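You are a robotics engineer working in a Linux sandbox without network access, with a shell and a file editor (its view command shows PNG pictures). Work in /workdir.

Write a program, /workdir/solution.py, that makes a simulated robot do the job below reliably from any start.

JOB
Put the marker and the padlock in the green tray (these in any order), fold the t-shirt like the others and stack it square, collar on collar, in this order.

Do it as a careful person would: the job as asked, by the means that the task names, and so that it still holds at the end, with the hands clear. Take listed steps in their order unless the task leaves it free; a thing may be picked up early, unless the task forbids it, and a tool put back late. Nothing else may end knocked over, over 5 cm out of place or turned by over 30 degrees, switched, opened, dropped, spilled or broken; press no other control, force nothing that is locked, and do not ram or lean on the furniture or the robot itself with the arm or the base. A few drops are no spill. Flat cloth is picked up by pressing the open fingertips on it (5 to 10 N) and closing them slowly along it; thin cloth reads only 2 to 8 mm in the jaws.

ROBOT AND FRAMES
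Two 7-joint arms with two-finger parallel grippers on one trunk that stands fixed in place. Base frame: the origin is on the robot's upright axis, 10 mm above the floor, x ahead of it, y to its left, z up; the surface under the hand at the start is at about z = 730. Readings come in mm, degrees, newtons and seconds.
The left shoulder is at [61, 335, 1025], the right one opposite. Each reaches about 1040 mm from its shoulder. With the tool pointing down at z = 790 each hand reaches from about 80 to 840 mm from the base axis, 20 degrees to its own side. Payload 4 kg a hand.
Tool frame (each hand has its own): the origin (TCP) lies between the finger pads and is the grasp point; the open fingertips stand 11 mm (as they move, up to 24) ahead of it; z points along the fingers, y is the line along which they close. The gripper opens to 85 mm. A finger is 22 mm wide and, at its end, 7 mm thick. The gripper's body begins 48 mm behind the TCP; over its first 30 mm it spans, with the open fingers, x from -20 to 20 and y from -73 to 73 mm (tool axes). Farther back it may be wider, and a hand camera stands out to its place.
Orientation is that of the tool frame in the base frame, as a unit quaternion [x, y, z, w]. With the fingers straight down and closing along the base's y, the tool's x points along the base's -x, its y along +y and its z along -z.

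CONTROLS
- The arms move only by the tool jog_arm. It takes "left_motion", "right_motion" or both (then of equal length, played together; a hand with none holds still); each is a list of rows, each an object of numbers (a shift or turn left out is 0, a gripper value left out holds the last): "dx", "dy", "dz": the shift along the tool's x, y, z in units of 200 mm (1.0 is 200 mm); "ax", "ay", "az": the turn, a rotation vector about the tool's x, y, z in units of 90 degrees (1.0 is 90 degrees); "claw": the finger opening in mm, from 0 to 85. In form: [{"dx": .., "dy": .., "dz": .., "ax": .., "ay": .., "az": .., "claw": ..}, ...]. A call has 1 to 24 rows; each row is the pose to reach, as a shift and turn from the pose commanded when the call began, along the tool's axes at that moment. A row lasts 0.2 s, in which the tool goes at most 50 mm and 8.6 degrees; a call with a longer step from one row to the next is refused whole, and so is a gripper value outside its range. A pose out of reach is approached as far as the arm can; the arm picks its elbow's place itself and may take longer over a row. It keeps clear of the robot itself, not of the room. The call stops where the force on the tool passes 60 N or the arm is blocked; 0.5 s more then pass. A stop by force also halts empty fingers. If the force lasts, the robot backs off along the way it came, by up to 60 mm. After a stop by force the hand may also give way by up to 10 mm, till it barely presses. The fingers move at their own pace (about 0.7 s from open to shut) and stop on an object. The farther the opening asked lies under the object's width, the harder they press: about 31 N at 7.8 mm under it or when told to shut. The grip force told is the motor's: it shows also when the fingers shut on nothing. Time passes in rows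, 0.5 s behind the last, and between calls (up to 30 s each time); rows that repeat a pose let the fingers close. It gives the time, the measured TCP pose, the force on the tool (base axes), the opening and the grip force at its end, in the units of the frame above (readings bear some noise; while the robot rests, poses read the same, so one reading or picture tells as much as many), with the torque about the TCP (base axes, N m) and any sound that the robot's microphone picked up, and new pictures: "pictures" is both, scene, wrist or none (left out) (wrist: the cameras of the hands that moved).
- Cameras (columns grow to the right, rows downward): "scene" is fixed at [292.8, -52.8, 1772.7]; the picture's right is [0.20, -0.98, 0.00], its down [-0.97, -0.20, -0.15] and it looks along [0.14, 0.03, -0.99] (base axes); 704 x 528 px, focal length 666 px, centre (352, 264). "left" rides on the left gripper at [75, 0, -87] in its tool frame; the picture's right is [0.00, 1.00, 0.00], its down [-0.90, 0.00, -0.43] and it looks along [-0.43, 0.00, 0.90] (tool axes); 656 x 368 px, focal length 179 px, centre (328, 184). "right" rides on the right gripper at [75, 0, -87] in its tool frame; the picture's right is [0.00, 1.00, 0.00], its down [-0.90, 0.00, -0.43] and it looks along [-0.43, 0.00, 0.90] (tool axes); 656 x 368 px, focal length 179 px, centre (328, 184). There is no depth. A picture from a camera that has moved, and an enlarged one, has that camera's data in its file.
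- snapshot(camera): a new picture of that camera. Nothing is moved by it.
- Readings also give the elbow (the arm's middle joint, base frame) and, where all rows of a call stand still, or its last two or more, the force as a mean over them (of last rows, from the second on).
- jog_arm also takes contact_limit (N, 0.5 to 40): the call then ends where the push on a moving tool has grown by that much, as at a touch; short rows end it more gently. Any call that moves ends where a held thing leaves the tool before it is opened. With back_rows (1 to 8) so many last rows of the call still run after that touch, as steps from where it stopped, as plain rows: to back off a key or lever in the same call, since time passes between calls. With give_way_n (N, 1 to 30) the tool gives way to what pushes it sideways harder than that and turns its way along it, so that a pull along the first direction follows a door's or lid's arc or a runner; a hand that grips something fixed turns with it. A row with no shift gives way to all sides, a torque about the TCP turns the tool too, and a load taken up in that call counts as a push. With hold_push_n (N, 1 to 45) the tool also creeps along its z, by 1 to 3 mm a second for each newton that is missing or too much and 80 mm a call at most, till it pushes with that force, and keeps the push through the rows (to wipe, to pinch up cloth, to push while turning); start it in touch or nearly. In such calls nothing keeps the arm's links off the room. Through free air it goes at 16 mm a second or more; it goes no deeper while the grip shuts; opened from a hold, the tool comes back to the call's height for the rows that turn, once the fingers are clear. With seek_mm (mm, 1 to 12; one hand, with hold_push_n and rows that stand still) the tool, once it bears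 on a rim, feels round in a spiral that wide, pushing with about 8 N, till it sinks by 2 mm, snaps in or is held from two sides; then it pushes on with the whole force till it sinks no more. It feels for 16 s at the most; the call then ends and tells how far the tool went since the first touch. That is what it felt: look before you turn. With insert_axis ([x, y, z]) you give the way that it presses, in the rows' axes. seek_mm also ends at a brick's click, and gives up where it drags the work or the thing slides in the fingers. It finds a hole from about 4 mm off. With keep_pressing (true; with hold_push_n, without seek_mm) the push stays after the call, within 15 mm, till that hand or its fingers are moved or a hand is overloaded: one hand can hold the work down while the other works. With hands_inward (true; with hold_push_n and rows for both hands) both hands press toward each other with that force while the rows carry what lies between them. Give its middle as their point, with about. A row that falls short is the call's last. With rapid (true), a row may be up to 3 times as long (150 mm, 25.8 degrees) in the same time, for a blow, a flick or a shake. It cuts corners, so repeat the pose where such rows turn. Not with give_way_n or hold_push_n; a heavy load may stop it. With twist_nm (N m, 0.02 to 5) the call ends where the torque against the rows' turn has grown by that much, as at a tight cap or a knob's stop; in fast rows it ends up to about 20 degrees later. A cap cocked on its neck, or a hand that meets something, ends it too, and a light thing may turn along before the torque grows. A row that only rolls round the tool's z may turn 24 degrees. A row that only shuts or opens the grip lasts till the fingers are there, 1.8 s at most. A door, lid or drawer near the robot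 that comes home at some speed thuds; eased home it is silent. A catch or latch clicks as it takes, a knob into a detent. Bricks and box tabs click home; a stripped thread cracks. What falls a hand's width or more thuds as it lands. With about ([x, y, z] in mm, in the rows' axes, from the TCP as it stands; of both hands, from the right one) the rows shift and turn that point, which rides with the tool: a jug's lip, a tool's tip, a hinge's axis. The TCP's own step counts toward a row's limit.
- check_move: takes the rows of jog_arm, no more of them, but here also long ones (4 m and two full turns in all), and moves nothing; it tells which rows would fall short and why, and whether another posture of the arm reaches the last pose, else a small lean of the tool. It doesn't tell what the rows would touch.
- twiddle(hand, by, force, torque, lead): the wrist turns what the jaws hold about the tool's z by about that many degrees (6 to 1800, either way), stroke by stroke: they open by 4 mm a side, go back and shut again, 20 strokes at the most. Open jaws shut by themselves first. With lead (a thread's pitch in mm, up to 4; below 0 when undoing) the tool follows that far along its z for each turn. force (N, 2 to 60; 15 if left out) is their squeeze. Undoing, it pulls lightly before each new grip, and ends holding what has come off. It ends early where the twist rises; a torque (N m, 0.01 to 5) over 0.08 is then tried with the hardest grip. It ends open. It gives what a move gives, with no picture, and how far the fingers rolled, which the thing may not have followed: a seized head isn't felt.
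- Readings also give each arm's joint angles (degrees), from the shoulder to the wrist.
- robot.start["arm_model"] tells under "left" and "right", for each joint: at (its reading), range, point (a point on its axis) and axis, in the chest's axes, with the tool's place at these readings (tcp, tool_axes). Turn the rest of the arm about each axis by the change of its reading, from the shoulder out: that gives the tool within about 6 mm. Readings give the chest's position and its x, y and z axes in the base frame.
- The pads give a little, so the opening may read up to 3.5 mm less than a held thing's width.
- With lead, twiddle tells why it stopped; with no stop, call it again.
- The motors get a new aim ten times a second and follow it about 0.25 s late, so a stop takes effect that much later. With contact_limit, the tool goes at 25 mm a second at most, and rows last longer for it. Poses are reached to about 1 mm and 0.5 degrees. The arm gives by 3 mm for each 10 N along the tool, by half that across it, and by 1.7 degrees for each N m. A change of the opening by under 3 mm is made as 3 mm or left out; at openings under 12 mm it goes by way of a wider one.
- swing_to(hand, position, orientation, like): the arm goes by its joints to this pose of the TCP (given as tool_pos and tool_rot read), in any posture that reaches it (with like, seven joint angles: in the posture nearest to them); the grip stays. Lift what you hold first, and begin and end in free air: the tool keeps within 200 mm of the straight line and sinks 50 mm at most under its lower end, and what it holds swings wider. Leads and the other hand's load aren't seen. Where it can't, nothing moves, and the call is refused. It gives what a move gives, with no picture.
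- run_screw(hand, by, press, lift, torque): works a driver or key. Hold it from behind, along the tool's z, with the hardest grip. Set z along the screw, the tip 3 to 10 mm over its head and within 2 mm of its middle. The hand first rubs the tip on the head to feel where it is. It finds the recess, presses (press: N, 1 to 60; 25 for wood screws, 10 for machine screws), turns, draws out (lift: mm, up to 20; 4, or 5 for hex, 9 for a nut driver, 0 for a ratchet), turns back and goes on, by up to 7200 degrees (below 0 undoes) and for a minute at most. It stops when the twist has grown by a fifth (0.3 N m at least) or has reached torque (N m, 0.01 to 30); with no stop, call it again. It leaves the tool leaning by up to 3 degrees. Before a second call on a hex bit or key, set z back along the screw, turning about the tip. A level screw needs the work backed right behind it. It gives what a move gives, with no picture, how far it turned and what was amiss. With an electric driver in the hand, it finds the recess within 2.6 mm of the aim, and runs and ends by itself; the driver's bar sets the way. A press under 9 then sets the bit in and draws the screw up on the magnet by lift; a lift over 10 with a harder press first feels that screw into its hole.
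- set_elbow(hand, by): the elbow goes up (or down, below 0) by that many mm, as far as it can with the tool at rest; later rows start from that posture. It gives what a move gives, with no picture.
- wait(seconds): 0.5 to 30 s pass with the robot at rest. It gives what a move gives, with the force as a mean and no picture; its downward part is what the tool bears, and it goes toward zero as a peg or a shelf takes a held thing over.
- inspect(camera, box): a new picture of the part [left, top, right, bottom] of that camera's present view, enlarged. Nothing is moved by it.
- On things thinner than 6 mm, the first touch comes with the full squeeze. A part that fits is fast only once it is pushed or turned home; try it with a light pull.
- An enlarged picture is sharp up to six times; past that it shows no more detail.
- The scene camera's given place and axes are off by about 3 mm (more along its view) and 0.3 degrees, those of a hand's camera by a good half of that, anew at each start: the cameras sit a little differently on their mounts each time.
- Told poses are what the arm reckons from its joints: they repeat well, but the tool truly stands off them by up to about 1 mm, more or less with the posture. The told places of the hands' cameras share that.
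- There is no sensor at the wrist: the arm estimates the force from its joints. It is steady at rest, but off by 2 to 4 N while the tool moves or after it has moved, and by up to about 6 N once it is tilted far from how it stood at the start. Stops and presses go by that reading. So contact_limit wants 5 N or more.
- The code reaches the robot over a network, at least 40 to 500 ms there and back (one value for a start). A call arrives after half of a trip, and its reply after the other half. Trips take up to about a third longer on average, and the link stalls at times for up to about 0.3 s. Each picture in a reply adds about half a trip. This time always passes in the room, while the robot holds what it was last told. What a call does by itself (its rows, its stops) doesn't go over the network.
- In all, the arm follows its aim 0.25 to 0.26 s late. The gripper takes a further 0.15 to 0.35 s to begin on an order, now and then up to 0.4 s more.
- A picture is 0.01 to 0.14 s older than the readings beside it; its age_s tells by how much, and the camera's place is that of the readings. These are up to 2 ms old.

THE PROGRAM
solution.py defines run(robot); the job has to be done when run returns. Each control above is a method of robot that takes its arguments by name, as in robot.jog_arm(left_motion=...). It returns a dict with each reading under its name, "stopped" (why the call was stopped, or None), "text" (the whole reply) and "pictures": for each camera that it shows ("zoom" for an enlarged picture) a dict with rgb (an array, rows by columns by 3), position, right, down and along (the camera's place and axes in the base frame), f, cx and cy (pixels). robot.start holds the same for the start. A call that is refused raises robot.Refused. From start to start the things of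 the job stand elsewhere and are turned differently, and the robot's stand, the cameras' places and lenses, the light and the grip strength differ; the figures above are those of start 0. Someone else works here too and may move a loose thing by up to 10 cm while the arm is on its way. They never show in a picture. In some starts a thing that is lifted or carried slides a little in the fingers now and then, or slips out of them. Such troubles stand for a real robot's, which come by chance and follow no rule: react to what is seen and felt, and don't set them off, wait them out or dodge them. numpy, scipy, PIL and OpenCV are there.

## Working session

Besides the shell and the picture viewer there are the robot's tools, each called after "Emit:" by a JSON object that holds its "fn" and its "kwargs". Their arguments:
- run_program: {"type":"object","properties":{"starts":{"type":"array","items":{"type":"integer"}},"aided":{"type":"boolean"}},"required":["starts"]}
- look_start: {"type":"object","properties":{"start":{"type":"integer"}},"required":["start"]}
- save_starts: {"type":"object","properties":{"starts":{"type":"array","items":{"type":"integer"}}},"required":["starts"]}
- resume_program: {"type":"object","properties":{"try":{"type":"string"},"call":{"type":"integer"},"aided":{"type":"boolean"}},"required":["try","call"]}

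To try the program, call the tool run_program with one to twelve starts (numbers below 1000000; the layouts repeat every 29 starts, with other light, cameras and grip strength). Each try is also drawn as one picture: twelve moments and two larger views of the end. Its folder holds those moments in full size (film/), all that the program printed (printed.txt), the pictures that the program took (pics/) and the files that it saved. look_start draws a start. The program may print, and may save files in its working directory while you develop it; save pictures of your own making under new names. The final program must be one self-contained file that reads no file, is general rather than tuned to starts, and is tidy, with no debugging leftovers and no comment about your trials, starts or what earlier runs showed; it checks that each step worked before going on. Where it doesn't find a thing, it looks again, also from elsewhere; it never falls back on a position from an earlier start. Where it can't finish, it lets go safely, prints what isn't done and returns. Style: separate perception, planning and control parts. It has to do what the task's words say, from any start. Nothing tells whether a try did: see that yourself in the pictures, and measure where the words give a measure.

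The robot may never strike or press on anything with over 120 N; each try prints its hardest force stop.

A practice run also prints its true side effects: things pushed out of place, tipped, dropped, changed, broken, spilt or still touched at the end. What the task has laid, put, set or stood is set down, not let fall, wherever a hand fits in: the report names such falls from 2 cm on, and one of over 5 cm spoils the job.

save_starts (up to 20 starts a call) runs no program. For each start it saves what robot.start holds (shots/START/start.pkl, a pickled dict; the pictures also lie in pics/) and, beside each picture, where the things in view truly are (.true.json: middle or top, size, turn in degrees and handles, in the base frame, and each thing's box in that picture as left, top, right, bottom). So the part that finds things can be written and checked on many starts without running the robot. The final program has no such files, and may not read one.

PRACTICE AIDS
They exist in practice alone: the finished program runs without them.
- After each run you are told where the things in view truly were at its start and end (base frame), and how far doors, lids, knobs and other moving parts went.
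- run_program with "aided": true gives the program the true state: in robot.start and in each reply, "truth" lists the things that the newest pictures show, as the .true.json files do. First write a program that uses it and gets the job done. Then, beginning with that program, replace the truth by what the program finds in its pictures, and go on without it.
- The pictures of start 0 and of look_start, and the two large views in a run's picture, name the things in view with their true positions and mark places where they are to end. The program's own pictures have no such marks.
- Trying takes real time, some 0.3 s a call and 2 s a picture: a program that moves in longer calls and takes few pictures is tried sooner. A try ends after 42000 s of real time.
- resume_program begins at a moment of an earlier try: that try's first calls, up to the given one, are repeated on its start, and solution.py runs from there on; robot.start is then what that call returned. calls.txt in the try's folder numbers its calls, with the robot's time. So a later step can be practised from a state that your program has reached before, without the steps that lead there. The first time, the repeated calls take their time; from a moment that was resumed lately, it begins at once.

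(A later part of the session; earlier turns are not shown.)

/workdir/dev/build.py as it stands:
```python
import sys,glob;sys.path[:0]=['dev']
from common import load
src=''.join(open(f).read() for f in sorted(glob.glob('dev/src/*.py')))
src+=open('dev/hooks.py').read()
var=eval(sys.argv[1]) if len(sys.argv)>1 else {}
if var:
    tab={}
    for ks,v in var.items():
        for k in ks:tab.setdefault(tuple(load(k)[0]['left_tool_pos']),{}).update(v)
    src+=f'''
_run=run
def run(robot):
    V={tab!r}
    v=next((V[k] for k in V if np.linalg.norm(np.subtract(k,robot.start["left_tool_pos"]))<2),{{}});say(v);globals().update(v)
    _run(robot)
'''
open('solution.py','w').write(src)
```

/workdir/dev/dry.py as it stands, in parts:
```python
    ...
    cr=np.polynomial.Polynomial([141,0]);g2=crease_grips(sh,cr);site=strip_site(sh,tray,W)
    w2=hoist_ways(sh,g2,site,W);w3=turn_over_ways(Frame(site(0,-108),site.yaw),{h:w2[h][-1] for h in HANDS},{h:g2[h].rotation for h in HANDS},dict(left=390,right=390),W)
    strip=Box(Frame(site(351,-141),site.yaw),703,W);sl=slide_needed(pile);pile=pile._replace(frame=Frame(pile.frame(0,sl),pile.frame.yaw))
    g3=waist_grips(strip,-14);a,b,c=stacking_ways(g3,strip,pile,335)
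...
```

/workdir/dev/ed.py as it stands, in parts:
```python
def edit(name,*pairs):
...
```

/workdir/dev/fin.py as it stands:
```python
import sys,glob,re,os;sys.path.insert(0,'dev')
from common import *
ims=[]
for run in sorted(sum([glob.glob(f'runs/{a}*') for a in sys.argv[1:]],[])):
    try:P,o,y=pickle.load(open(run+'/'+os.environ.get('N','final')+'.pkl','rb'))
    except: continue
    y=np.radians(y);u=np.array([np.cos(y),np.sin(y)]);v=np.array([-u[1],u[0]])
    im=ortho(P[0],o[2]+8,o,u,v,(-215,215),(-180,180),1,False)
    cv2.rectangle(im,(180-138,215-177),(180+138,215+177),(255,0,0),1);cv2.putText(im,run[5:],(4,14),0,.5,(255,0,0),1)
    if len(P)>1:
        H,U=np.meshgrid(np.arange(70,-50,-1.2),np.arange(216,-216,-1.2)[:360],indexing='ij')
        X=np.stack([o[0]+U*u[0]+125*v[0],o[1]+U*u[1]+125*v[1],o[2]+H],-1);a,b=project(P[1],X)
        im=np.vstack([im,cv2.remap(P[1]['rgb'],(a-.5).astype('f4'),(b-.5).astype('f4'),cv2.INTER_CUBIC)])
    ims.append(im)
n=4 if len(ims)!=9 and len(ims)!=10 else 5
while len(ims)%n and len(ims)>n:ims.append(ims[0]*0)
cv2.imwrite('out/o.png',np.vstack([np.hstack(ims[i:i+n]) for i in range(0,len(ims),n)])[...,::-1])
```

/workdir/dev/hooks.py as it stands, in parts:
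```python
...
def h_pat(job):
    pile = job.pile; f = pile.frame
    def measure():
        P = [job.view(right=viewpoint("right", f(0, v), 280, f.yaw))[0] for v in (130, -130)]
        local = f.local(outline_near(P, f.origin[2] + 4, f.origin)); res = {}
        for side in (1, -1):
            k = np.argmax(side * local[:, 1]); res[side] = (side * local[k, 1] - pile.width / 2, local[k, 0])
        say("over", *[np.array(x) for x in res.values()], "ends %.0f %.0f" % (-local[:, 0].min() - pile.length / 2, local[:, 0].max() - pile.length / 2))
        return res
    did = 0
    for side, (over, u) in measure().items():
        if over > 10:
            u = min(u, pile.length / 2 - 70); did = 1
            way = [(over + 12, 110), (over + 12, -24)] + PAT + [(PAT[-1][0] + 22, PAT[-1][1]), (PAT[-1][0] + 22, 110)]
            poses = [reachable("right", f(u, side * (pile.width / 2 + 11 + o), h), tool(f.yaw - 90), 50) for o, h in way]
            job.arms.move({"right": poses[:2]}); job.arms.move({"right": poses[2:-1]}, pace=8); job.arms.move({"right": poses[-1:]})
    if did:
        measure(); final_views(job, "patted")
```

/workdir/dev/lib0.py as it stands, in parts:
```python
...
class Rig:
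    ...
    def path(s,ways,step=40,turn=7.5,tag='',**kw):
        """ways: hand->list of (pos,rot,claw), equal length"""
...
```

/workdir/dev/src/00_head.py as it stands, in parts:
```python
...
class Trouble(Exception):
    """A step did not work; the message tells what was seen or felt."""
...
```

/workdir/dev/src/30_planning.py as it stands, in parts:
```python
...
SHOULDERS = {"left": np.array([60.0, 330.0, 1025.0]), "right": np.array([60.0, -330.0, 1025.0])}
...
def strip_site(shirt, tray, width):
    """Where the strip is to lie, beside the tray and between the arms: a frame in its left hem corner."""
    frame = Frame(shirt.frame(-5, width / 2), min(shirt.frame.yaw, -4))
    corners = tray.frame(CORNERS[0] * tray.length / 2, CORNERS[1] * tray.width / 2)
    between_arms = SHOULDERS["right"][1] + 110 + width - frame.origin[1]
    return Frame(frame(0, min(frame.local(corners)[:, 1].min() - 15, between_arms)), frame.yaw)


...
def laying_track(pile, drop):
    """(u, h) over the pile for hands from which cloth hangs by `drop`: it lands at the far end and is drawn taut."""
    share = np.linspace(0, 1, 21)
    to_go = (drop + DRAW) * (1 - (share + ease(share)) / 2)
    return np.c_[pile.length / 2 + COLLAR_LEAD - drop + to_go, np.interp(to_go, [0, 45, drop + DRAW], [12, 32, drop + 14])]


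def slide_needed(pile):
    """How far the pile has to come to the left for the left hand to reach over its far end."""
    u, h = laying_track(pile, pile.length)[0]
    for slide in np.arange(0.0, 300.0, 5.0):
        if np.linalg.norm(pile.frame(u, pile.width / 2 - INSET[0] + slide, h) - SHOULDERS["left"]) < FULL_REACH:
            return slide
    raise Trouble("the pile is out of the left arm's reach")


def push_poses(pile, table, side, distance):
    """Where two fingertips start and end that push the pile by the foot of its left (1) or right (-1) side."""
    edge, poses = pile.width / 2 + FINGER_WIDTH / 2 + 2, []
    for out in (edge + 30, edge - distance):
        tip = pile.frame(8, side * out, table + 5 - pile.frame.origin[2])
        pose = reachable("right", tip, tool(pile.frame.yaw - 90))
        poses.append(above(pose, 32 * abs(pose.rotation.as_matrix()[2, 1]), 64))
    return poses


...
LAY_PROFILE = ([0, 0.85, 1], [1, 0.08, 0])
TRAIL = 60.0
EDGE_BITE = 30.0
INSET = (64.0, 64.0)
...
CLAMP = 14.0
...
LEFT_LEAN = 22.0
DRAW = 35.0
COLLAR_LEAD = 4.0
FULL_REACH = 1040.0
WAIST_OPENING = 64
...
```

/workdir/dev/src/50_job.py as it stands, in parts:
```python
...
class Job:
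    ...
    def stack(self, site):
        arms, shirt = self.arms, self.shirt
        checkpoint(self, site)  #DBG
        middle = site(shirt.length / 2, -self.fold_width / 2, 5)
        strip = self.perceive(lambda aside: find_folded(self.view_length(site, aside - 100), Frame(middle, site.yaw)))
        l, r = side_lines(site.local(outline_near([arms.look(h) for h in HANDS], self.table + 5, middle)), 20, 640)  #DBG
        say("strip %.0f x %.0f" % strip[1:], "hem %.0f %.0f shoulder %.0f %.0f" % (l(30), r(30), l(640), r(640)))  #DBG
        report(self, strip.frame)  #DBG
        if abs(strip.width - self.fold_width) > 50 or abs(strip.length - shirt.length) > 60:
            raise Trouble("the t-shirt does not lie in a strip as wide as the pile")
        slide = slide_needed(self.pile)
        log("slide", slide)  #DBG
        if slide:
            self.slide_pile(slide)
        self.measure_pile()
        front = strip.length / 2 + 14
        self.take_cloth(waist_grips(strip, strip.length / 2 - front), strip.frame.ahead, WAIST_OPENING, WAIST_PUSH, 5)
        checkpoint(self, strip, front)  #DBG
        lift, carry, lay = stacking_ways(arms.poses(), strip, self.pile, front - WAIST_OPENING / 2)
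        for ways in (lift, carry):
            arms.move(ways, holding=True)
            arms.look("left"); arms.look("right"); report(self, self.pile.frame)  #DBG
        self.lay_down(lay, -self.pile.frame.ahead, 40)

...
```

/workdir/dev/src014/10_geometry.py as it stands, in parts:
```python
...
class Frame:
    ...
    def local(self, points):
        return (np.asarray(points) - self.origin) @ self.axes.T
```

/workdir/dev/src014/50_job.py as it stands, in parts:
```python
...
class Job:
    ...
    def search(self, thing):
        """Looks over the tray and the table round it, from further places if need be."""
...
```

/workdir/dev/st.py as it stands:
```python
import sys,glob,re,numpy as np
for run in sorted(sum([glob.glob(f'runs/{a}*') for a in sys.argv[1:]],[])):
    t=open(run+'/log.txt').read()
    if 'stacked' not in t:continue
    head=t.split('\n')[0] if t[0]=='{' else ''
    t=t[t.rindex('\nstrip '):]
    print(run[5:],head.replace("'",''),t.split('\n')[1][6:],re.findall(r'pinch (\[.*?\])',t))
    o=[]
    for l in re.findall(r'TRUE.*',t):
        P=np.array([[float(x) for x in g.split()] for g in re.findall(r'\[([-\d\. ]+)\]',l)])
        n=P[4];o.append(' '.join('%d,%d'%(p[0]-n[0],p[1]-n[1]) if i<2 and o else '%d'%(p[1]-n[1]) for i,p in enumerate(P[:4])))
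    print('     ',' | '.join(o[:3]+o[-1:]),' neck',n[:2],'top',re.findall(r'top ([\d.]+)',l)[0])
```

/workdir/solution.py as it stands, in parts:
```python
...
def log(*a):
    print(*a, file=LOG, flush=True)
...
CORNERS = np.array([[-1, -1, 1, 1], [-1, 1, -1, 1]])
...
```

Emit:
{"fn": "run_program", "kwargs": {"starts": [3,10,21,0,23,12,4,13,20,25,14,5], "aided": true}}

```text
start 3: the program ran to its end; ended at 242 s after 113 calls; force stops 0; side effects: none; picture: runs/016_start3/film.png
truly, at the start (base frame, mm): marker middle [382.0, 4.0, 751.0], turned 7.0 degrees; finds top [581.0, 47.0, 745.0], turned -97.0 degrees; padlock middle [512.0, 231.0, 749.0], turned 52.0 degrees; blue t-shirt middle [668.0, -356.0, 743.0], its own corners (two of the hem, then the upper outer ends) [[273.0, -559.0, 743.0], [333.0, -65.0, 743.0], [892.0, -19.0, 743.0], [805.0, -738.0, 742.0]], the middle of its top edge [978.0, -394.0, 743.0], 100% lying open; green tray middle [581.0, 47.0, 756.0], turned -97.0 degrees
truly, at the end (base frame, mm): marker middle [625.0, 29.0, 755.0], turned -97.0 degrees; finds top [581.0, 47.0, 745.0], turned -97.0 degrees; padlock middle [574.0, 92.0, 753.0], turned -11.0 degrees; blue t-shirt middle [416.0, -766.0, 794.0], its own corners (two of the hem, then the upper outer ends) [[567.0, -737.0, 782.0], [572.0, -863.0, 789.0], [498.0, -732.0, 803.0], [504.0, -772.0, 787.0]], the middle of its top edge [588.0, -781.0, 782.0], 26% lying open; folded blue t-shirt middle [421.0, -765.0, 771.0], turned -94.0 degrees; folded blue t-shirt middle [436.0, -762.0, 750.0], turned -95.0 degrees; green tray middle [581.0, 47.0, 756.0], turned -97.0 degrees
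{'NARROWER': 14, 'TURN_CREEP': {'left': 45, 'right': 50}, 'INSET': (60, 60), 'PAT': [(8, -10), (-8, 3)]}
Trying again: the jaws read 0.0 mm, which is not the padlock.
pinch [4.0, 4.0] [15. 17.]
want 131 crease 129 122
pinch [3.6, 3.1] [15. 19.]
flap edge -102.6850255436347
strip 699 x 256 hem -24 -283 shoulder -31 -285
pinch [11.1, 8.8] [12. 12.]
stacked [ 6. -1.  8.] -0.9 355 273
over [  6. 136.] [  9. 101.] ends 7 10

start 10: the program ran to its end; ended at 231 s after 96 calls; force stops 0; side effects: none; picture: runs/016_start10/film.png
truly, at the start (base frame, mm): marker middle [359.0, 257.0, 742.0], turned 29.0 degrees; finds top [536.0, 299.0, 736.0], turned -89.0 degrees; padlock middle [346.0, 422.0, 740.0], turned -177.0 degrees; blue t-shirt middle [680.0, -88.0, 734.0], its own corners (two of the hem, then the upper outer ends) [[319.0, -345.0, 734.0], [308.0, 152.0, 734.0], [854.0, 278.0, 734.0], [871.0, -446.0, 734.0]], the middle of its top edge [993.0, -81.0, 734.0], 100% lying open; green tray middle [536.0, 299.0, 747.0], turned -89.0 degrees
truly, at the end (base frame, mm): marker middle [513.0, 283.0, 746.0], turned -88.0 degrees; finds top [537.0, 299.0, 736.0], turned -89.0 degrees; padlock middle [549.0, 337.0, 744.0], turned -178.0 degrees; blue t-shirt middle [480.0, -528.0, 785.0], its own corners (two of the hem, then the upper outer ends) [[619.0, -504.0, 776.0], [634.0, -575.0, 782.0], [571.0, -497.0, 794.0], [558.0, -532.0, 781.0]], the middle of its top edge [655.0, -528.0, 773.0], 27% lying open; folded blue t-shirt middle [488.0, -527.0, 762.0], turned -87.0 degrees; folded blue t-shirt middle [505.0, -521.0, 741.0], turned -90.0 degrees; green tray middle [537.0, 299.0, 747.0], turned -89.0 degrees
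{'NARROWER': 14, 'TURN_CREEP': {'left': 45, 'right': 50}, 'INSET': (60, 60)}
pinch [4.0, 3.1] [12. 19.]
want 130 crease 132 128
pinch [3.1, 3.1] [14. 19.]
flap edge -105.65916864534702
strip 696 x 256 hem -24 -283 shoulder -32 -286
pinch [7.6, 6.7] [11.  9.]
stacked [ 4. -2.  8.] -0.8 362 275
over [  2. -94.] [  9. 148.] ends 11 8

start 21: the program ran to its end; ended at 244 s after 109 calls; force stops 0; side effects: none; picture: runs/016_start21/film.png
truly, at the start (base frame, mm): marker middle [278.0, 177.0, 741.0], turned 10.0 degrees; finds top [469.0, 234.0, 736.0], turned -91.0 degrees; padlock middle [280.0, 377.0, 740.0], turned 170.0 degrees; blue t-shirt middle [595.0, -159.0, 734.0], its own corners (two of the hem, then the upper outer ends) [[221.0, -399.0, 733.0], [233.0, 99.0, 733.0], [785.0, 199.0, 733.0], [768.0, -525.0, 733.0]], the middle of its top edge [908.0, -166.0, 733.0], 100% lying open; green tray middle [469.0, 234.0, 747.0], turned -91.0 degrees
truly, at the end (base frame, mm): marker middle [443.0, 225.0, 745.0], turned -92.0 degrees; finds top [469.0, 234.0, 736.0], turned -91.0 degrees; padlock middle [486.0, 271.0, 744.0], turned 178.0 degrees; blue t-shirt middle [374.0, -590.0, 785.0], its own corners (two of the hem, then the upper outer ends) [[513.0, -567.0, 774.0], [525.0, -619.0, 779.0], [469.0, -590.0, 790.0], [453.0, -613.0, 782.0]], the middle of its top edge [546.0, -586.0, 772.0], 27% lying open; folded blue t-shirt middle [383.0, -588.0, 761.0], turned -90.0 degrees; green tray middle [469.0, 234.0, 747.0], turned -91.0 degrees; folded blue t-shirt middle [400.0, -583.0, 741.0], turned -93.0 degrees
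{'NARROWER': 14, 'TURN_CREEP': {'left': 45, 'right': 50}, 'INSET': (60, 60), 'PAT': [(8, -10), (-8, 3)]}
pinch [4.7, 3.6] [13.  9.]
want 131 crease 130 126
pinch [4.0, 3.6] [14. 14.]
flap edge -93.77428687146899
strip 688 x 255 hem -24 -280 shoulder -30 -284
pinch [7.9, 6.8] [12.  9.]
stacked [ 5. -0.  8.] -1.2 360 274
over [   5. -118.] [ 15. 122.] ends 11 10
over [   5. -118.] [ 12. 132.] ends 9 10

start 0: the program ran to its end; ended at 226 s after 105 calls; force stops 0; side effects: none; picture: runs/016_start0/film.png
truly, at the start (base frame, mm): marker middle [413.0, 58.0, 740.0], turned -25.0 degrees; finds top [553.0, 100.0, 734.0], turned -91.0 degrees; padlock middle [413.0, 250.0, 738.0], turned -57.0 degrees; blue t-shirt middle [683.0, -291.0, 733.0], its own corners (two of the hem, then the upper outer ends) [[313.0, -536.0, 732.0], [319.0, -39.0, 732.0], [870.0, 68.0, 732.0], [861.0, -656.0, 732.0]], the middle of its top edge [997.0, -295.0, 732.0], 100% lying open; green tray middle [553.0, 100.0, 745.0], turned -91.0 degrees
truly, at the end (base frame, mm): marker middle [528.0, 88.0, 744.0], turned -90.0 degrees; finds top [553.0, 100.0, 734.0], turned -91.0 degrees; padlock middle [568.0, 143.0, 742.0], turned -180.0 degrees; blue t-shirt middle [463.0, -734.0, 786.0], its own corners (two of the hem, then the upper outer ends) [[585.0, -723.0, 776.0], [626.0, -782.0, 774.0], [554.0, -695.0, 807.0], [540.0, -743.0, 790.0]], the middle of its top edge [628.0, -701.0, 771.0], 26% lying open; folded blue t-shirt middle [475.0, -733.0, 760.0], turned -89.0 degrees; folded blue t-shirt middle [490.0, -733.0, 740.0], turned -90.0 degrees; green tray middle [553.0, 100.0, 745.0], turned -91.0 degrees
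{'NARROWER': 14, 'TURN_CREEP': {'left': 45, 'right': 50}, 'INSET': (60, 60), 'DRAW': 90}
pinch [3.9, 3.7] [14. 16.]
want 130 crease 127 132
pinch [3.2, 2.8] [14. 17.]
flap edge -104.76780014332186
strip 697 x 252 hem -27 -281 shoulder -23 -273
pinch [6.4, 7.6] [14. 12.]
stacked [1. 2. 8.] 0.9 359 266
over [ 7. 81.] [  5. 133.] ends 12 7

start 23: the program ran to its end; ended at 248 s after 118 calls; force stops 0; side effects: none; picture: runs/016_start23/film.png
truly, at the start (base frame, mm): marker middle [306.0, 391.0, 753.0], turned 48.0 degrees; finds top [519.0, 281.0, 748.0], turned -86.0 degrees; padlock middle [400.0, 233.0, 752.0], turned -106.0 degrees; blue t-shirt middle [679.0, -99.0, 746.0], its own corners (two of the hem, then the upper outer ends) [[328.0, -371.0, 745.0], [296.0, 125.0, 745.0], [838.0, 274.0, 745.0], [884.0, -449.0, 745.0]], the middle of its top edge [991.0, -79.0, 745.0], 100% lying open; green tray middle [519.0, 281.0, 759.0], turned -86.0 degrees
truly, at the end (base frame, mm): marker middle [483.0, 292.0, 758.0], turned 94.0 degrees; finds top [519.0, 281.0, 748.0], turned -86.0 degrees; padlock middle [537.0, 242.0, 756.0], turned -176.0 degrees; blue t-shirt middle [505.0, -545.0, 796.0], its own corners (two of the hem, then the upper outer ends) [[654.0, -492.0, 786.0], [667.0, -594.0, 788.0], [609.0, -569.0, 802.0], [590.0, -537.0, 788.0]], the middle of its top edge [680.0, -519.0, 785.0], 28% lying open; folded blue t-shirt middle [510.0, -543.0, 773.0], turned -83.0 degrees; folded blue t-shirt middle [526.0, -538.0, 753.0], turned -86.0 degrees; green tray middle [519.0, 281.0, 759.0], turned -86.0 degrees
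{'NARROWER': 14, 'TURN_CREEP': {'left': 45, 'right': 50}, 'INSET': (60, 60), 'DRAW': 90, 'PAT': [(8, -10), (-8, 3)]}
pinch [3.9, 3.6] [11. 21.]
want 131 crease 135 127
pinch [3.6, 2.9] [13. 20.]
flap edge -102.37820192181253
strip 692 x 262 hem -23 -287 shoulder -31 -291
pinch [7.5, 6.0] [ 8. 10.]
stacked [6. 1. 8.] 1.2 367 278
over [ 15. 131.] [  6. 142.] ends 8 14
over [ 11. 115.] [  6. 140.] ends 7 12

start 12: the program ran to its end; ended at 226 s after 105 calls; force stops 0; side effects: none; picture: runs/016_start12/film.png
truly, at the start (base frame, mm): marker middle [387.0, 86.0, 741.0], turned -10.0 degrees; finds top [530.0, 196.0, 736.0], turned -86.0 degrees; padlock middle [394.0, 204.0, 740.0], turned 47.0 degrees; blue t-shirt middle [692.0, -183.0, 734.0], its own corners (two of the hem, then the upper outer ends) [[342.0, -457.0, 734.0], [308.0, 40.0, 734.0], [849.0, 190.0, 733.0], [898.0, -532.0, 733.0]], the middle of its top edge [1004.0, -162.0, 734.0], 100% lying open; green tray middle [530.0, 196.0, 747.0], turned -86.0 degrees
truly, at the end (base frame, mm): marker middle [507.0, 181.0, 745.0], turned -87.0 degrees; blue t-shirt middle [516.0, -630.0, 787.0], its own corners (two of the hem, then the upper outer ends) [[653.0, -541.0, 773.0], [688.0, -679.0, 779.0], [610.0, -620.0, 784.0], [601.0, -667.0, 791.0]], the middle of its top edge [681.0, -607.0, 773.0], 26% lying open; folded blue t-shirt middle [521.0, -630.0, 761.0], turned -86.0 degrees; folded blue t-shirt middle [538.0, -633.0, 741.0], turned -88.0 degrees; green tray middle [530.0, 196.0, 747.0], turned -86.0 degrees
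{'NARROWER': 14, 'TURN_CREEP': {'left': 45, 'right': 50}, 'INSET': (60, 60), 'DRAW': 90}
pinch [5.2, 4.0] [10. 14.]
want 131 crease 129 134
pinch [3.6, 2.4] [11. 18.]
flap edge -101.45538994670085
strip 688 x 254 hem -27 -290 shoulder -24 -267
pinch [7.9, 7.9] [8. 9.]
stacked [5. 1. 8.] -0.2 360 268
over [  6. 124.] [ 10. 123.] ends 8 11

start 4: the program ran to its end; ended at 247 s after 106 calls; force stops 0; side effects: none; picture: runs/016_start4/film.png
truly, at the start (base frame, mm): marker middle [391.0, 90.0, 754.0], turned 2.0 degrees; finds top [548.0, 136.0, 749.0], turned -92.0 degrees; padlock middle [430.0, 198.0, 753.0], turned 48.0 degrees; blue t-shirt middle [667.0, -259.0, 747.0], its own corners (two of the hem, then the upper outer ends) [[290.0, -493.0, 747.0], [310.0, 4.0, 747.0], [864.0, 95.0, 746.0], [834.0, -629.0, 746.0]], the middle of its top edge [980.0, -273.0, 746.0], 100% lying open; green tray middle [548.0, 136.0, 760.0], turned -92.0 degrees
truly, at the end (base frame, mm): marker middle [522.0, 120.0, 758.0], turned -93.0 degrees; blue t-shirt middle [436.0, -700.0, 799.0], its own corners (two of the hem, then the upper outer ends) [[586.0, -686.0, 788.0], [590.0, -736.0, 793.0], [530.0, -730.0, 808.0], [513.0, -706.0, 793.0]], the middle of its top edge [612.0, -716.0, 786.0], 27% lying open; folded blue t-shirt middle [446.0, -697.0, 774.0], turned -93.0 degrees; folded blue t-shirt middle [462.0, -709.0, 754.0], turned -94.0 degrees; green tray middle [548.0, 136.0, 760.0], turned -92.0 degrees
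{'DRAW': 90, 'PAT': [(8, -10), (-8, 3)]}
pinch [4.4, 3.6] [10.  9.]
want 136 crease 139 133
pinch [4.0, 3.6] [12. 14.]
flap edge -91.56220059531368
strip 693 x 268 hem -23 -298 shoulder -31 -290
pinch [8.0, 6.8] [7. 8.]
stacked [4. 0. 8.] 0.4 363 271
over [ 4. 89.] [  9. 104.] ends 7 10

start 13: the program ran to its end; ended at 212 s after 105 calls; force stops 0; side effects: none; picture: runs/016_start13/film.png
truly, at the start (base frame, mm): marker middle [386.0, 181.0, 741.0], turned -18.0 degrees; finds top [532.0, 221.0, 736.0], turned -94.0 degrees; padlock middle [321.0, 267.0, 740.0], turned -151.0 degrees; blue t-shirt middle [637.0, -178.0, 734.0], its own corners (two of the hem, then the upper outer ends) [[252.0, -398.0, 734.0], [290.0, 98.0, 734.0], [847.0, 170.0, 733.0], [792.0, -552.0, 733.0]], the middle of its top edge [950.0, -201.0, 733.0], 100% lying open; green tray middle [532.0, 221.0, 747.0], turned -94.0 degrees
truly, at the end (base frame, mm): marker middle [506.0, 211.0, 745.0], turned -94.0 degrees; finds top [532.0, 221.0, 736.0], turned -94.0 degrees; padlock middle [549.0, 266.0, 744.0], turned 176.0 degrees; blue t-shirt middle [392.0, -592.0, 785.0], its own corners (two of the hem, then the upper outer ends) [[541.0, -559.0, 773.0], [545.0, -709.0, 780.0], [481.0, -626.0, 790.0], [463.0, -608.0, 778.0]], the middle of its top edge [568.0, -608.0, 773.0], 27% lying open; folded blue t-shirt middle [397.0, -589.0, 761.0], turned -94.0 degrees; folded blue t-shirt middle [414.0, -588.0, 741.0], turned -96.0 degrees; green tray middle [532.0, 221.0, 747.0], turned -94.0 degrees
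{'DRAW': 90}
pinch [4.0, 3.2] [10. 11.]
want 136 crease 140 128
pinch [4.0, 3.6] [9. 9.]
flap edge -86.38606363327094
strip 690 x 271 hem -15 -290 shoulder -28 -294
pinch [8.0, 7.2] [6. 7.]
stacked [ 9. -3.  8.] -0.9 367 277
over [  3. 140.] [ 10. 160.] ends 5 13

start 20: the program ran to its end; ended at 204 s after 96 calls; force stops 0; side effects: none; picture: runs/016_start20/film.png
truly, at the start (base frame, mm): marker middle [336.0, 228.0, 740.0], turned -22.0 degrees; finds top [488.0, 278.0, 735.0], turned -92.0 degrees; padlock middle [347.0, 387.0, 739.0], turned -110.0 degrees; blue t-shirt middle [607.0, -117.0, 733.0], its own corners (two of the hem, then the upper outer ends) [[230.0, -351.0, 732.0], [250.0, 146.0, 732.0], [804.0, 237.0, 732.0], [774.0, -487.0, 732.0]], the middle of its top edge [920.0, -130.0, 732.0], 100% lying open; green tray middle [488.0, 278.0, 746.0], turned -92.0 degrees
truly, at the end (base frame, mm): marker middle [462.0, 266.0, 744.0], turned -92.0 degrees; finds top [488.0, 278.0, 735.0], turned -92.0 degrees; padlock middle [504.0, 321.0, 743.0], turned 178.0 degrees; blue t-shirt middle [382.0, -550.0, 784.0], its own corners (two of the hem, then the upper outer ends) [[524.0, -530.0, 776.0], [552.0, -623.0, 777.0], [474.0, -552.0, 788.0], [457.0, -579.0, 775.0]], the middle of its top edge [553.0, -549.0, 772.0], 26% lying open; folded blue t-shirt middle [386.0, -549.0, 760.0], turned -91.0 degrees; folded blue t-shirt middle [404.0, -544.0, 740.0], turned -93.0 degrees; green tray middle [488.0, 278.0, 746.0], turned -92.0 degrees
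{'DRAW': 90, 'PAT': [(8, -10), (-8, 3)]}
pinch [3.9, 3.5] [14.  9.]
want 136 crease 142 138
pinch [3.9, 3.9] [15. 13.]
flap edge -104.54126064187746
strip 691 x 261 hem -38 -300 shoulder -42 -300
pinch [6.6, 6.6] [13. 11.]
stacked [ 7. -0.  8.] -0.8 362 274
over [   3. -123.] [ 2. 99.] ends 14 10

start 25: the program ran to its end; ended at 214 s after 105 calls; force stops 0; side effects: none; picture: runs/016_start25/film.png
truly, at the start (base frame, mm): marker middle [520.0, 277.0, 757.0], turned 140.0 degrees; finds top [624.0, 110.0, 752.0], turned -95.0 degrees; padlock middle [477.0, 64.0, 756.0], turned -129.0 degrees; blue t-shirt middle [722.0, -291.0, 750.0], its own corners (two of the hem, then the upper outer ends) [[333.0, -504.0, 749.0], [380.0, -9.0, 749.0], [937.0, 52.0, 749.0], [869.0, -669.0, 749.0]], the middle of its top edge [1034.0, -321.0, 749.0], 100% lying open; green tray middle [624.0, 110.0, 763.0], turned -95.0 degrees
truly, at the end (base frame, mm): marker middle [600.0, 124.0, 761.0], turned 85.0 degrees; finds top [624.0, 110.0, 752.0], turned -95.0 degrees; padlock middle [635.0, 69.0, 760.0], turned 175.0 degrees; blue t-shirt middle [473.0, -707.0, 802.0], its own corners (two of the hem, then the upper outer ends) [[593.0, -672.0, 789.0], [613.0, -779.0, 793.0], [570.0, -725.0, 810.0], [536.0, -696.0, 799.0]], the middle of its top edge [650.0, -719.0, 788.0], 28% lying open; folded blue t-shirt middle [482.0, -704.0, 777.0], turned -93.0 degrees; folded blue t-shirt middle [498.0, -704.0, 757.0], turned -95.0 degrees; green tray middle [624.0, 110.0, 763.0], turned -95.0 degrees
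{'PAT': [(8, -10), (-8, 3)]}
pinch [4.0, 4.0] [12. 18.]
want 137 crease 139 140
pinch [3.6, 2.8] [12. 24.]
flap edge -87.10076059325355
strip 694 x 269 hem -26 -294 shoulder -17 -288
pinch [9.6, 7.6] [9. 9.]
stacked [ 6. -3.  8.] -0.3 362 276
over [  3. -34.] [ 9. 79.] ends 9 10

start 14: the program ran to its end; ended at 193 s after 96 calls; force stops 0; side effects: none; picture: runs/016_start14/film.png
truly, at the start (base frame, mm): marker middle [323.0, 224.0, 756.0], turned 7.0 degrees; finds top [474.0, 264.0, 751.0], turned -90.0 degrees; padlock middle [301.0, 327.0, 755.0], turned -73.0 degrees; blue t-shirt middle [606.0, -127.0, 749.0], its own corners (two of the hem, then the upper outer ends) [[237.0, -373.0, 749.0], [240.0, 125.0, 749.0], [791.0, 234.0, 748.0], [785.0, -490.0, 748.0]], the middle of its top edge [919.0, -129.0, 749.0], 100% lying open; green tray middle [474.0, 264.0, 762.0], turned -90.0 degrees
truly, at the end (base frame, mm): marker middle [448.0, 249.0, 760.0], turned -90.0 degrees; finds top [474.0, 264.0, 751.0], turned -90.0 degrees; padlock middle [488.0, 303.0, 759.0], turned 180.0 degrees; blue t-shirt middle [393.0, -559.0, 800.0], its own corners (two of the hem, then the upper outer ends) [[540.0, -519.0, 788.0], [537.0, -610.0, 795.0], [476.0, -534.0, 808.0], [460.0, -559.0, 791.0]], the middle of its top edge [570.0, -561.0, 788.0], 27% lying open; folded blue t-shirt middle [401.0, -559.0, 776.0], turned -89.0 degrees; folded blue t-shirt middle [418.0, -554.0, 756.0], turned -92.0 degrees; green tray middle [474.0, 264.0, 762.0], turned -90.0 degrees
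{}
pinch [4.3, 3.1] [14. 10.]
want 137 crease 137 133
pinch [3.6, 3.6] [15. 14.]
flap edge -94.66901134080314
strip 693 x 268 hem -34 -311 shoulder -44 -303
pinch [6.7, 6.7] [11. 11.]
stacked [ 9. -2.  8.] -1.2 363 278
over [  2. 107.] [ 4. 33.] ends 4 12

start 5: the program ran to its end; ended at 207 s after 105 calls; force stops 0; side effects: none; picture: runs/016_start5/film.png
truly, at the start (base frame, mm): marker middle [364.0, 292.0, 743.0], turned -151.0 degrees; finds top [514.0, 214.0, 738.0], turned -90.0 degrees; padlock middle [398.0, 140.0, 742.0], turned -86.0 degrees; blue t-shirt middle [651.0, -175.0, 736.0], its own corners (two of the hem, then the upper outer ends) [[285.0, -426.0, 736.0], [282.0, 71.0, 736.0], [831.0, 188.0, 735.0], [836.0, -536.0, 735.0]], the middle of its top edge [964.0, -173.0, 735.0], 100% lying open; green tray middle [514.0, 214.0, 749.0], turned -90.0 degrees
truly, at the end (base frame, mm): marker middle [490.0, 222.0, 748.0], turned 90.0 degrees; blue t-shirt middle [456.0, -625.0, 789.0], its own corners (two of the hem, then the upper outer ends) [[598.0, -596.0, 791.0], [601.0, -701.0, 784.0], [559.0, -648.0, 803.0], [526.0, -607.0, 780.0]], the middle of its top edge [629.0, -612.0, 775.0], 26% lying open; folded blue t-shirt middle [463.0, -620.0, 763.0], turned -85.0 degrees; folded blue t-shirt middle [478.0, -613.0, 743.0], turned -87.0 degrees; green tray middle [514.0, 214.0, 749.0], turned -90.0 degrees
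{}
pinch [4.1, 4.1] [15. 17.]
want 137 crease 139 132
pinch [5.1, 3.2] [16. 21.]
flap edge -96.06936210307776
strip 695 x 266 hem -31 -302 shoulder -42 -302
pinch [7.6, 6.5] [15. 13.]
stacked [ 4. -2.  8.] -0.8 361 272
over [   0. -110.] [  6. 121.] ends 10 8
```

```bash
cd /workdir && python dev/fin.py 016; python dev/st.py 016 | grep -v "^016" | cut -c 60-
```

```text
,-69 14 -40 | -43,-19 -4,-79 9 -38  neck [153.  29.] top 40.5
 23 -20 | -35,25 -22,-46 33 -1  neck [165.  -5.] top 34.5
2 -55 | -23,67 2,-73 -8 -55  neck [163.  13.] top 39.5
 -9 -8 | -31,47 -15,-102 -25 -8  neck [174.  -7.] top 34.5
38 9 | -30,42 -33,-49 27 2  neck [171.  -1.] top 43.5
 -2 -44 | -30,18 1,-74 -5 -33  neck [166.   3.] top 36.5
50 -5 -56 | -33,18 -21,-35 -5 -28  neck [167.   3.] top 39.5
1 -41 -46 | -23,30 -22,-73 -42 -8  neck [174.   5.] top 34.5
0 9 -3 | -58,45 -34,-61 -9 19  neck [168.  -6.] top 35.5
 27 -13 | -24,42 -11,-83 42 4  neck [167.  -4.] top 38.5
2 14 -18 | -26,28 -20,-22 -20 4  neck [168.  -5.] top 41.5
8 -15 -25 | -30,17 -35,-87 -31 14  neck [167.  -2.] top 51.5
```

View /workdir/out/o.png

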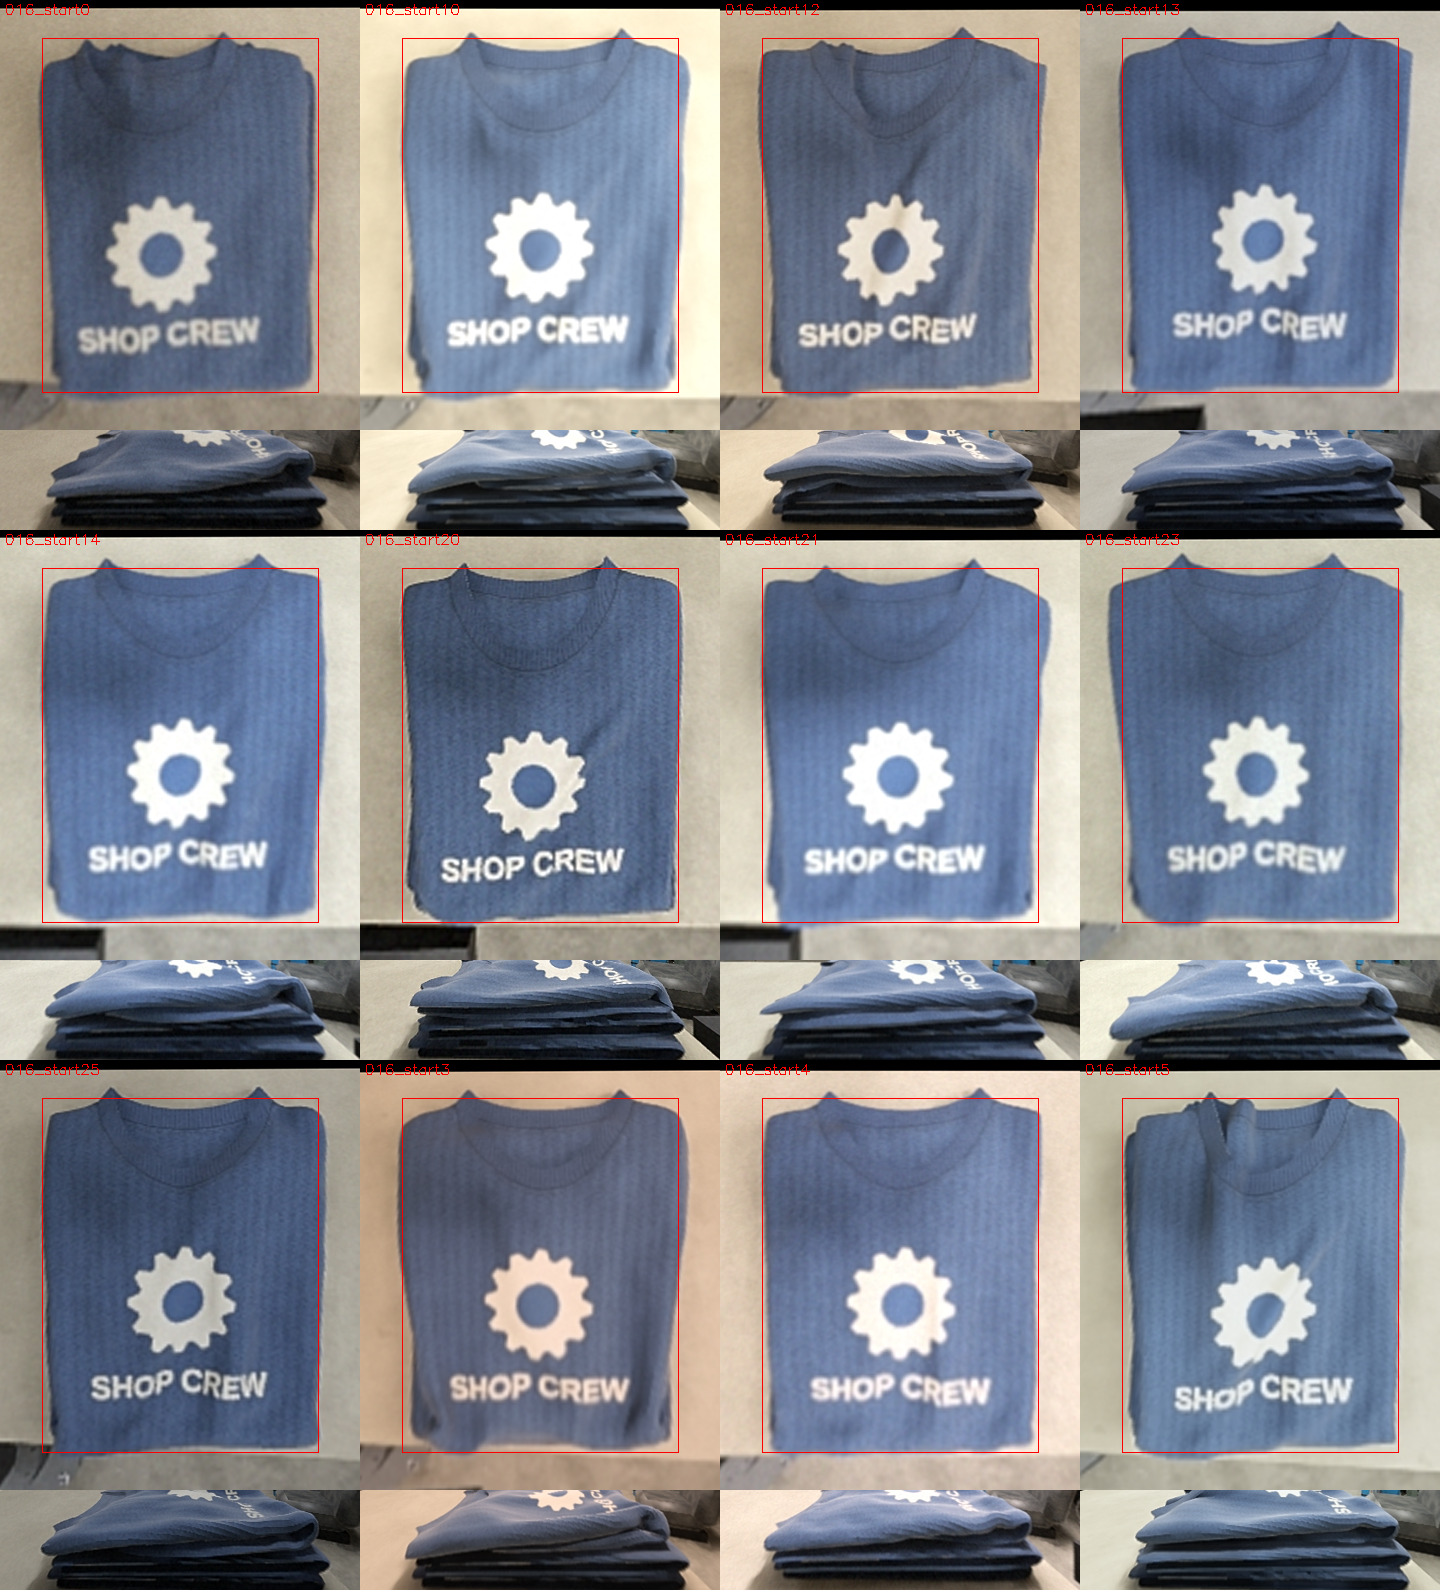

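```bash
cd /workdir && cp -r dev/src dev/src016 && python - <<'E'
import sys;sys.path[:0]=['dev']
from ed import edit
edit('30_planning.py',('def slide_needed','def push_poses','''def slide_needed(pile, strip):
    """How far the pile has to come toward the strip for the left hand to reach well over its far end."""
    u, h = laying_track(pile, pile.length)[0]
    gap = pile.frame.local(strip.frame(np.array([-strip.length / 2, 0]), -strip.width / 2))[:, 1].min() - pile.width / 2
    slides = np.arange(0.0, max(gap - 45, 1), 15.0)
    reaches = np.linalg.norm(pile.frame(u, pile.width / 2 - INSET[0] + slides, h) - SHOULDERS["left"], axis=1)
    if reaches.min() > FULL_REACH:
        raise Trouble("the pile is out of the left arm's reach")
    return slides[np.argmin(np.maximum(reaches, EASY_REACH))]


'''),('FULL_REACH = 1040.0','FULL_REACH = 1048.0\nEASY_REACH = 1040.0'),('DRAW = 35.0','DRAW = 50.0'),('COLLAR_LEAD = 4.0','COLLAR_LEAD = 1.0'))
edit('50_job.py',('slide_needed(self.pile)','slide_needed(self.pile, strip)'))
E
sed -i 's/slide_needed(pile)/slide_needed(pile,strip)/; s/W=282/W=272/; s/site(351,-141)/site(351,-163)/' dev/dry.py; sed -i 's/if over > 10:/if over > 99:/' dev/hooks.py
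python dev/build.py "{(0,5,1,18,9,24):dict(INSET=(56,68)),(12,2,8,16,6,22):dict(INSET=(62,68),EASY_REACH=950)}"; python dev/dry.py | head -5
```

```text
Traceback (most recent call last):
  File "/workdir/dev/dry.py", line 16, in <module>
    strip=Box(Frame(site(351,-163),site.yaw),703,W);sl=slide_needed(pile,strip);pile=pile._replace(frame=Frame(pile.frame(0,sl),pile.frame.yaw))
                                                       ~~~~~~~~~~~~^^^^^^^^^^^^
  File "/workdir/solution.py", line 602, in slide_needed
    raise Trouble("the pile is out of the left arm's reach")
solution.Trouble: the pile is out of the left arm's reach
```

```bash
cd /workdir && python - <<'E'
import sys,glob,re;sys.path[:0]=['dev','.']
from solution import *
for run in ['runs/015_start2']+sorted(glob.glob('runs/016*')):
    l=open(run+'/states.txt').read().strip().split('\n')[-1];n=int(l.split()[0]);S=eval(l.split(' ',2)[2]);strip=S['extra'][0];pile=S['pile']
    gap=pile.frame.local(strip.frame(np.array([-strip.length / 2, 0]), -strip.width / 2))[:, 1] - pile.width / 2
    line=[x for x in open(run+'/log.txt') if x.startswith(f'{n+4} ')][0]
    tip=np.array([float(x) for x in re.search(r' l\[(.*?)\]',line).group(1).split()])
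    tg=strip.frame.local(S['tray'].frame(CORNERS[0]*90,CORNERS[1]*60))[:,1].min()-strip.width/2
    print(run,S['pile_shift'],'gap',gap,'traygap %.0f'%tg,'reach %.0f'%np.linalg.norm(tip-SHOULDERS['left']),pile.frame.local(tip),re.search(r'q\[.*?\]',line).group(0))
E
```

```text
runs/015_start2 210.0 gap [105.  52.] traygap 49 reach 1057 [230.  63. 360.] q[ 44.  77. -26.  20.   3. -12.  50.]
runs/016_start0 215.0 gap [114.  82.] traygap 41 reach 1044 [282.  61. 364.] q[ 45.  69. -12.  26.  12.  -3.  28.]
runs/016_start10 0.0 gap [155. 118.] traygap 204 reach 1033 [227.  61. 364.] q[ 44.  67. -22.  27.  20.   6.  27.]
runs/016_start12 115.0 gap [150. 103.] traygap 102 reach 1058 [283.  60. 358.] q[ 48.  76.  10.  20.  -2. -11.  20.]
runs/016_start13 40.0 gap [163. 158.] traygap 119 reach 1052 [285.  63. 360.] q[ 53.  73.   2.  24.  -0. -13.  29.]
runs/016_start14 0.0 gap [169. 145.] traygap 170 reach 1007 [227.  66. 362.] q[ 45.  65. -45.  26.  47.  22.  17.]
runs/016_start20 0.0 gap [157. 142.] traygap 192 reach 1030 [282.  63. 361.] q[ 46.  68. -31.  26.  38.  10.  18.]
runs/016_start21 0.0 gap [212. 188.] traygap 142 reach 1021 [223.  61. 360.] q[ 50.  65. -28.  27.  27.  12.  21.]
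runs/016_start23 20.0 gap [163.  99.] traygap 183 reach 1052 [285.  66. 368.] q[ 44.  73. -12.  24.   0. -14.  38.]
runs/016_start25 185.0 gap [110.  95.] traygap 38 reach 1041 [227.  62. 366.] q[ 44.  68. -22.  27.  -0.  -2.  48.]
runs/016_start3 205.0 gap [102.  83.] traygap 42 reach 1044 [227.  63. 368.] q[ 50.  69. -17.  27.   2.  -5.  41.]
runs/016_start4 175.0 gap [130. 119.] traygap 42 reach 1055 [284.  63. 356.] q[ 49.  75.  -3.  22.  -0. -13.  34.]
runs/016_start5 25.0 gap [219. 171.] traygap 116 reach 1053 [230.  65. 364.] q[ 58.  74.  24.  24.  -0. -14.   1.]
```

```bash
cd /workdir && python - <<'E'
import sys;sys.path[:0]=['dev']
from ed import edit
edit('30_planning.py',('def slide_needed','def push_poses','''def slide_needed(pile, strip):
    """How far the pile has to come toward the strip for the left hand to reach well over its far end."""
    u, h = laying_track(pile, strip.length / 2 - 20)[0]
    gap = pile.frame.local(strip.frame(np.array([-strip.length / 2, 0]), -strip.width / 2))[:, 1].min() - pile.width / 2
    slides = np.r_[0.0, np.arange(25.0, gap - 40, 5.0)]
    reaches = np.linalg.norm(pile.frame(u, pile.width / 2 - INSET[0] + slides, h) - SHOULDERS["left"], axis=1) + CLAMP
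    return slides[np.argmin(np.maximum(reaches, EASY_REACH))]


'''),('FULL_REACH = 1048.0\n',''),('TRAIL = 60.0','TRAIL = 85.0'),('[1] + 110 + width','[1] + 85 + width'),('.min() - 15, between_arms','.min() - 25, between_arms'))
edit('50_job.py',('aside - 100','aside - 80'))
E
sed -i 's/site(351,-163)/site(351,-138)/; s/site(0,-108)/site(0,-70)/' dev/dry.py
python dev/build.py "{(0,5,1,18,9,24):dict(INSET=(56,68)),(12,2,8,16,6,22):dict(INSET=(62,68),EASY_REACH=950)}"; python dev/dry.py | sed -n '1,4p;28,29p'
```

```text
 2 g1 31  9: 628,12/ 908,25 g2 44 14: 653, 0/ 994,63 13: 724, 2/ 979,60 site[ 24. 300.] sl 225 gap  47 g3 22  0 16: 803,37/ 675,12 18:1033,82/ 758,31 20:1025,27/ 746,35
 3 g1 27  9: 617, 5/ 886,20 g2 35 14: 640, 0/ 965,56 13: 728, 4/ 950,50 site[ -5. 275.] sl 235 gap  67 g3 22  0 16: 807,38/ 646, 9 18:1037,85/ 679,20 20:1028,22/ 668,34
 0 g1 29  9: 596, 5/ 903,22 g2 39 14: 621, 0/ 980,59 13: 704, 1/ 964,55 site[  4. 285.] sl 195 gap  97 g3 22  0 16: 779,33/ 660, 9 18:1033,82/ 710,24 20:1025,24/ 698,35
 1 g1 24  9: 572, 3/ 874,16 g2 31 14: 598, 0/ 949,52 13: 687, 2/ 933,48 site[ -2. 278.] sl 160 gap 138 g3 22  0 16: 750,30/ 628, 4 18:1036,84/ 679,20 20:1028,25/ 668,35
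 7 g1 54  9: 453, 0/ 998,37 g2 60 14: 485, 0/1014,63 13: 669, 0/ 963,75 site[ -6. 130.] sl  25 gap  87 g3 22  0 16: 750,31/ 648, 9 18:1021,78/ 738,28 20:1013,23/ 726,35
10 g1 53  9: 451, 0/ 994,35 g2 55 14: 484, 0/1004,60 13: 671, 0/ 958,70 site[ -6. 124.] sl   0 gap 120 g3 22  0 16: 749,30/ 648, 7 18:1033,82/ 721,25 20:1025,25/ 709,35
```

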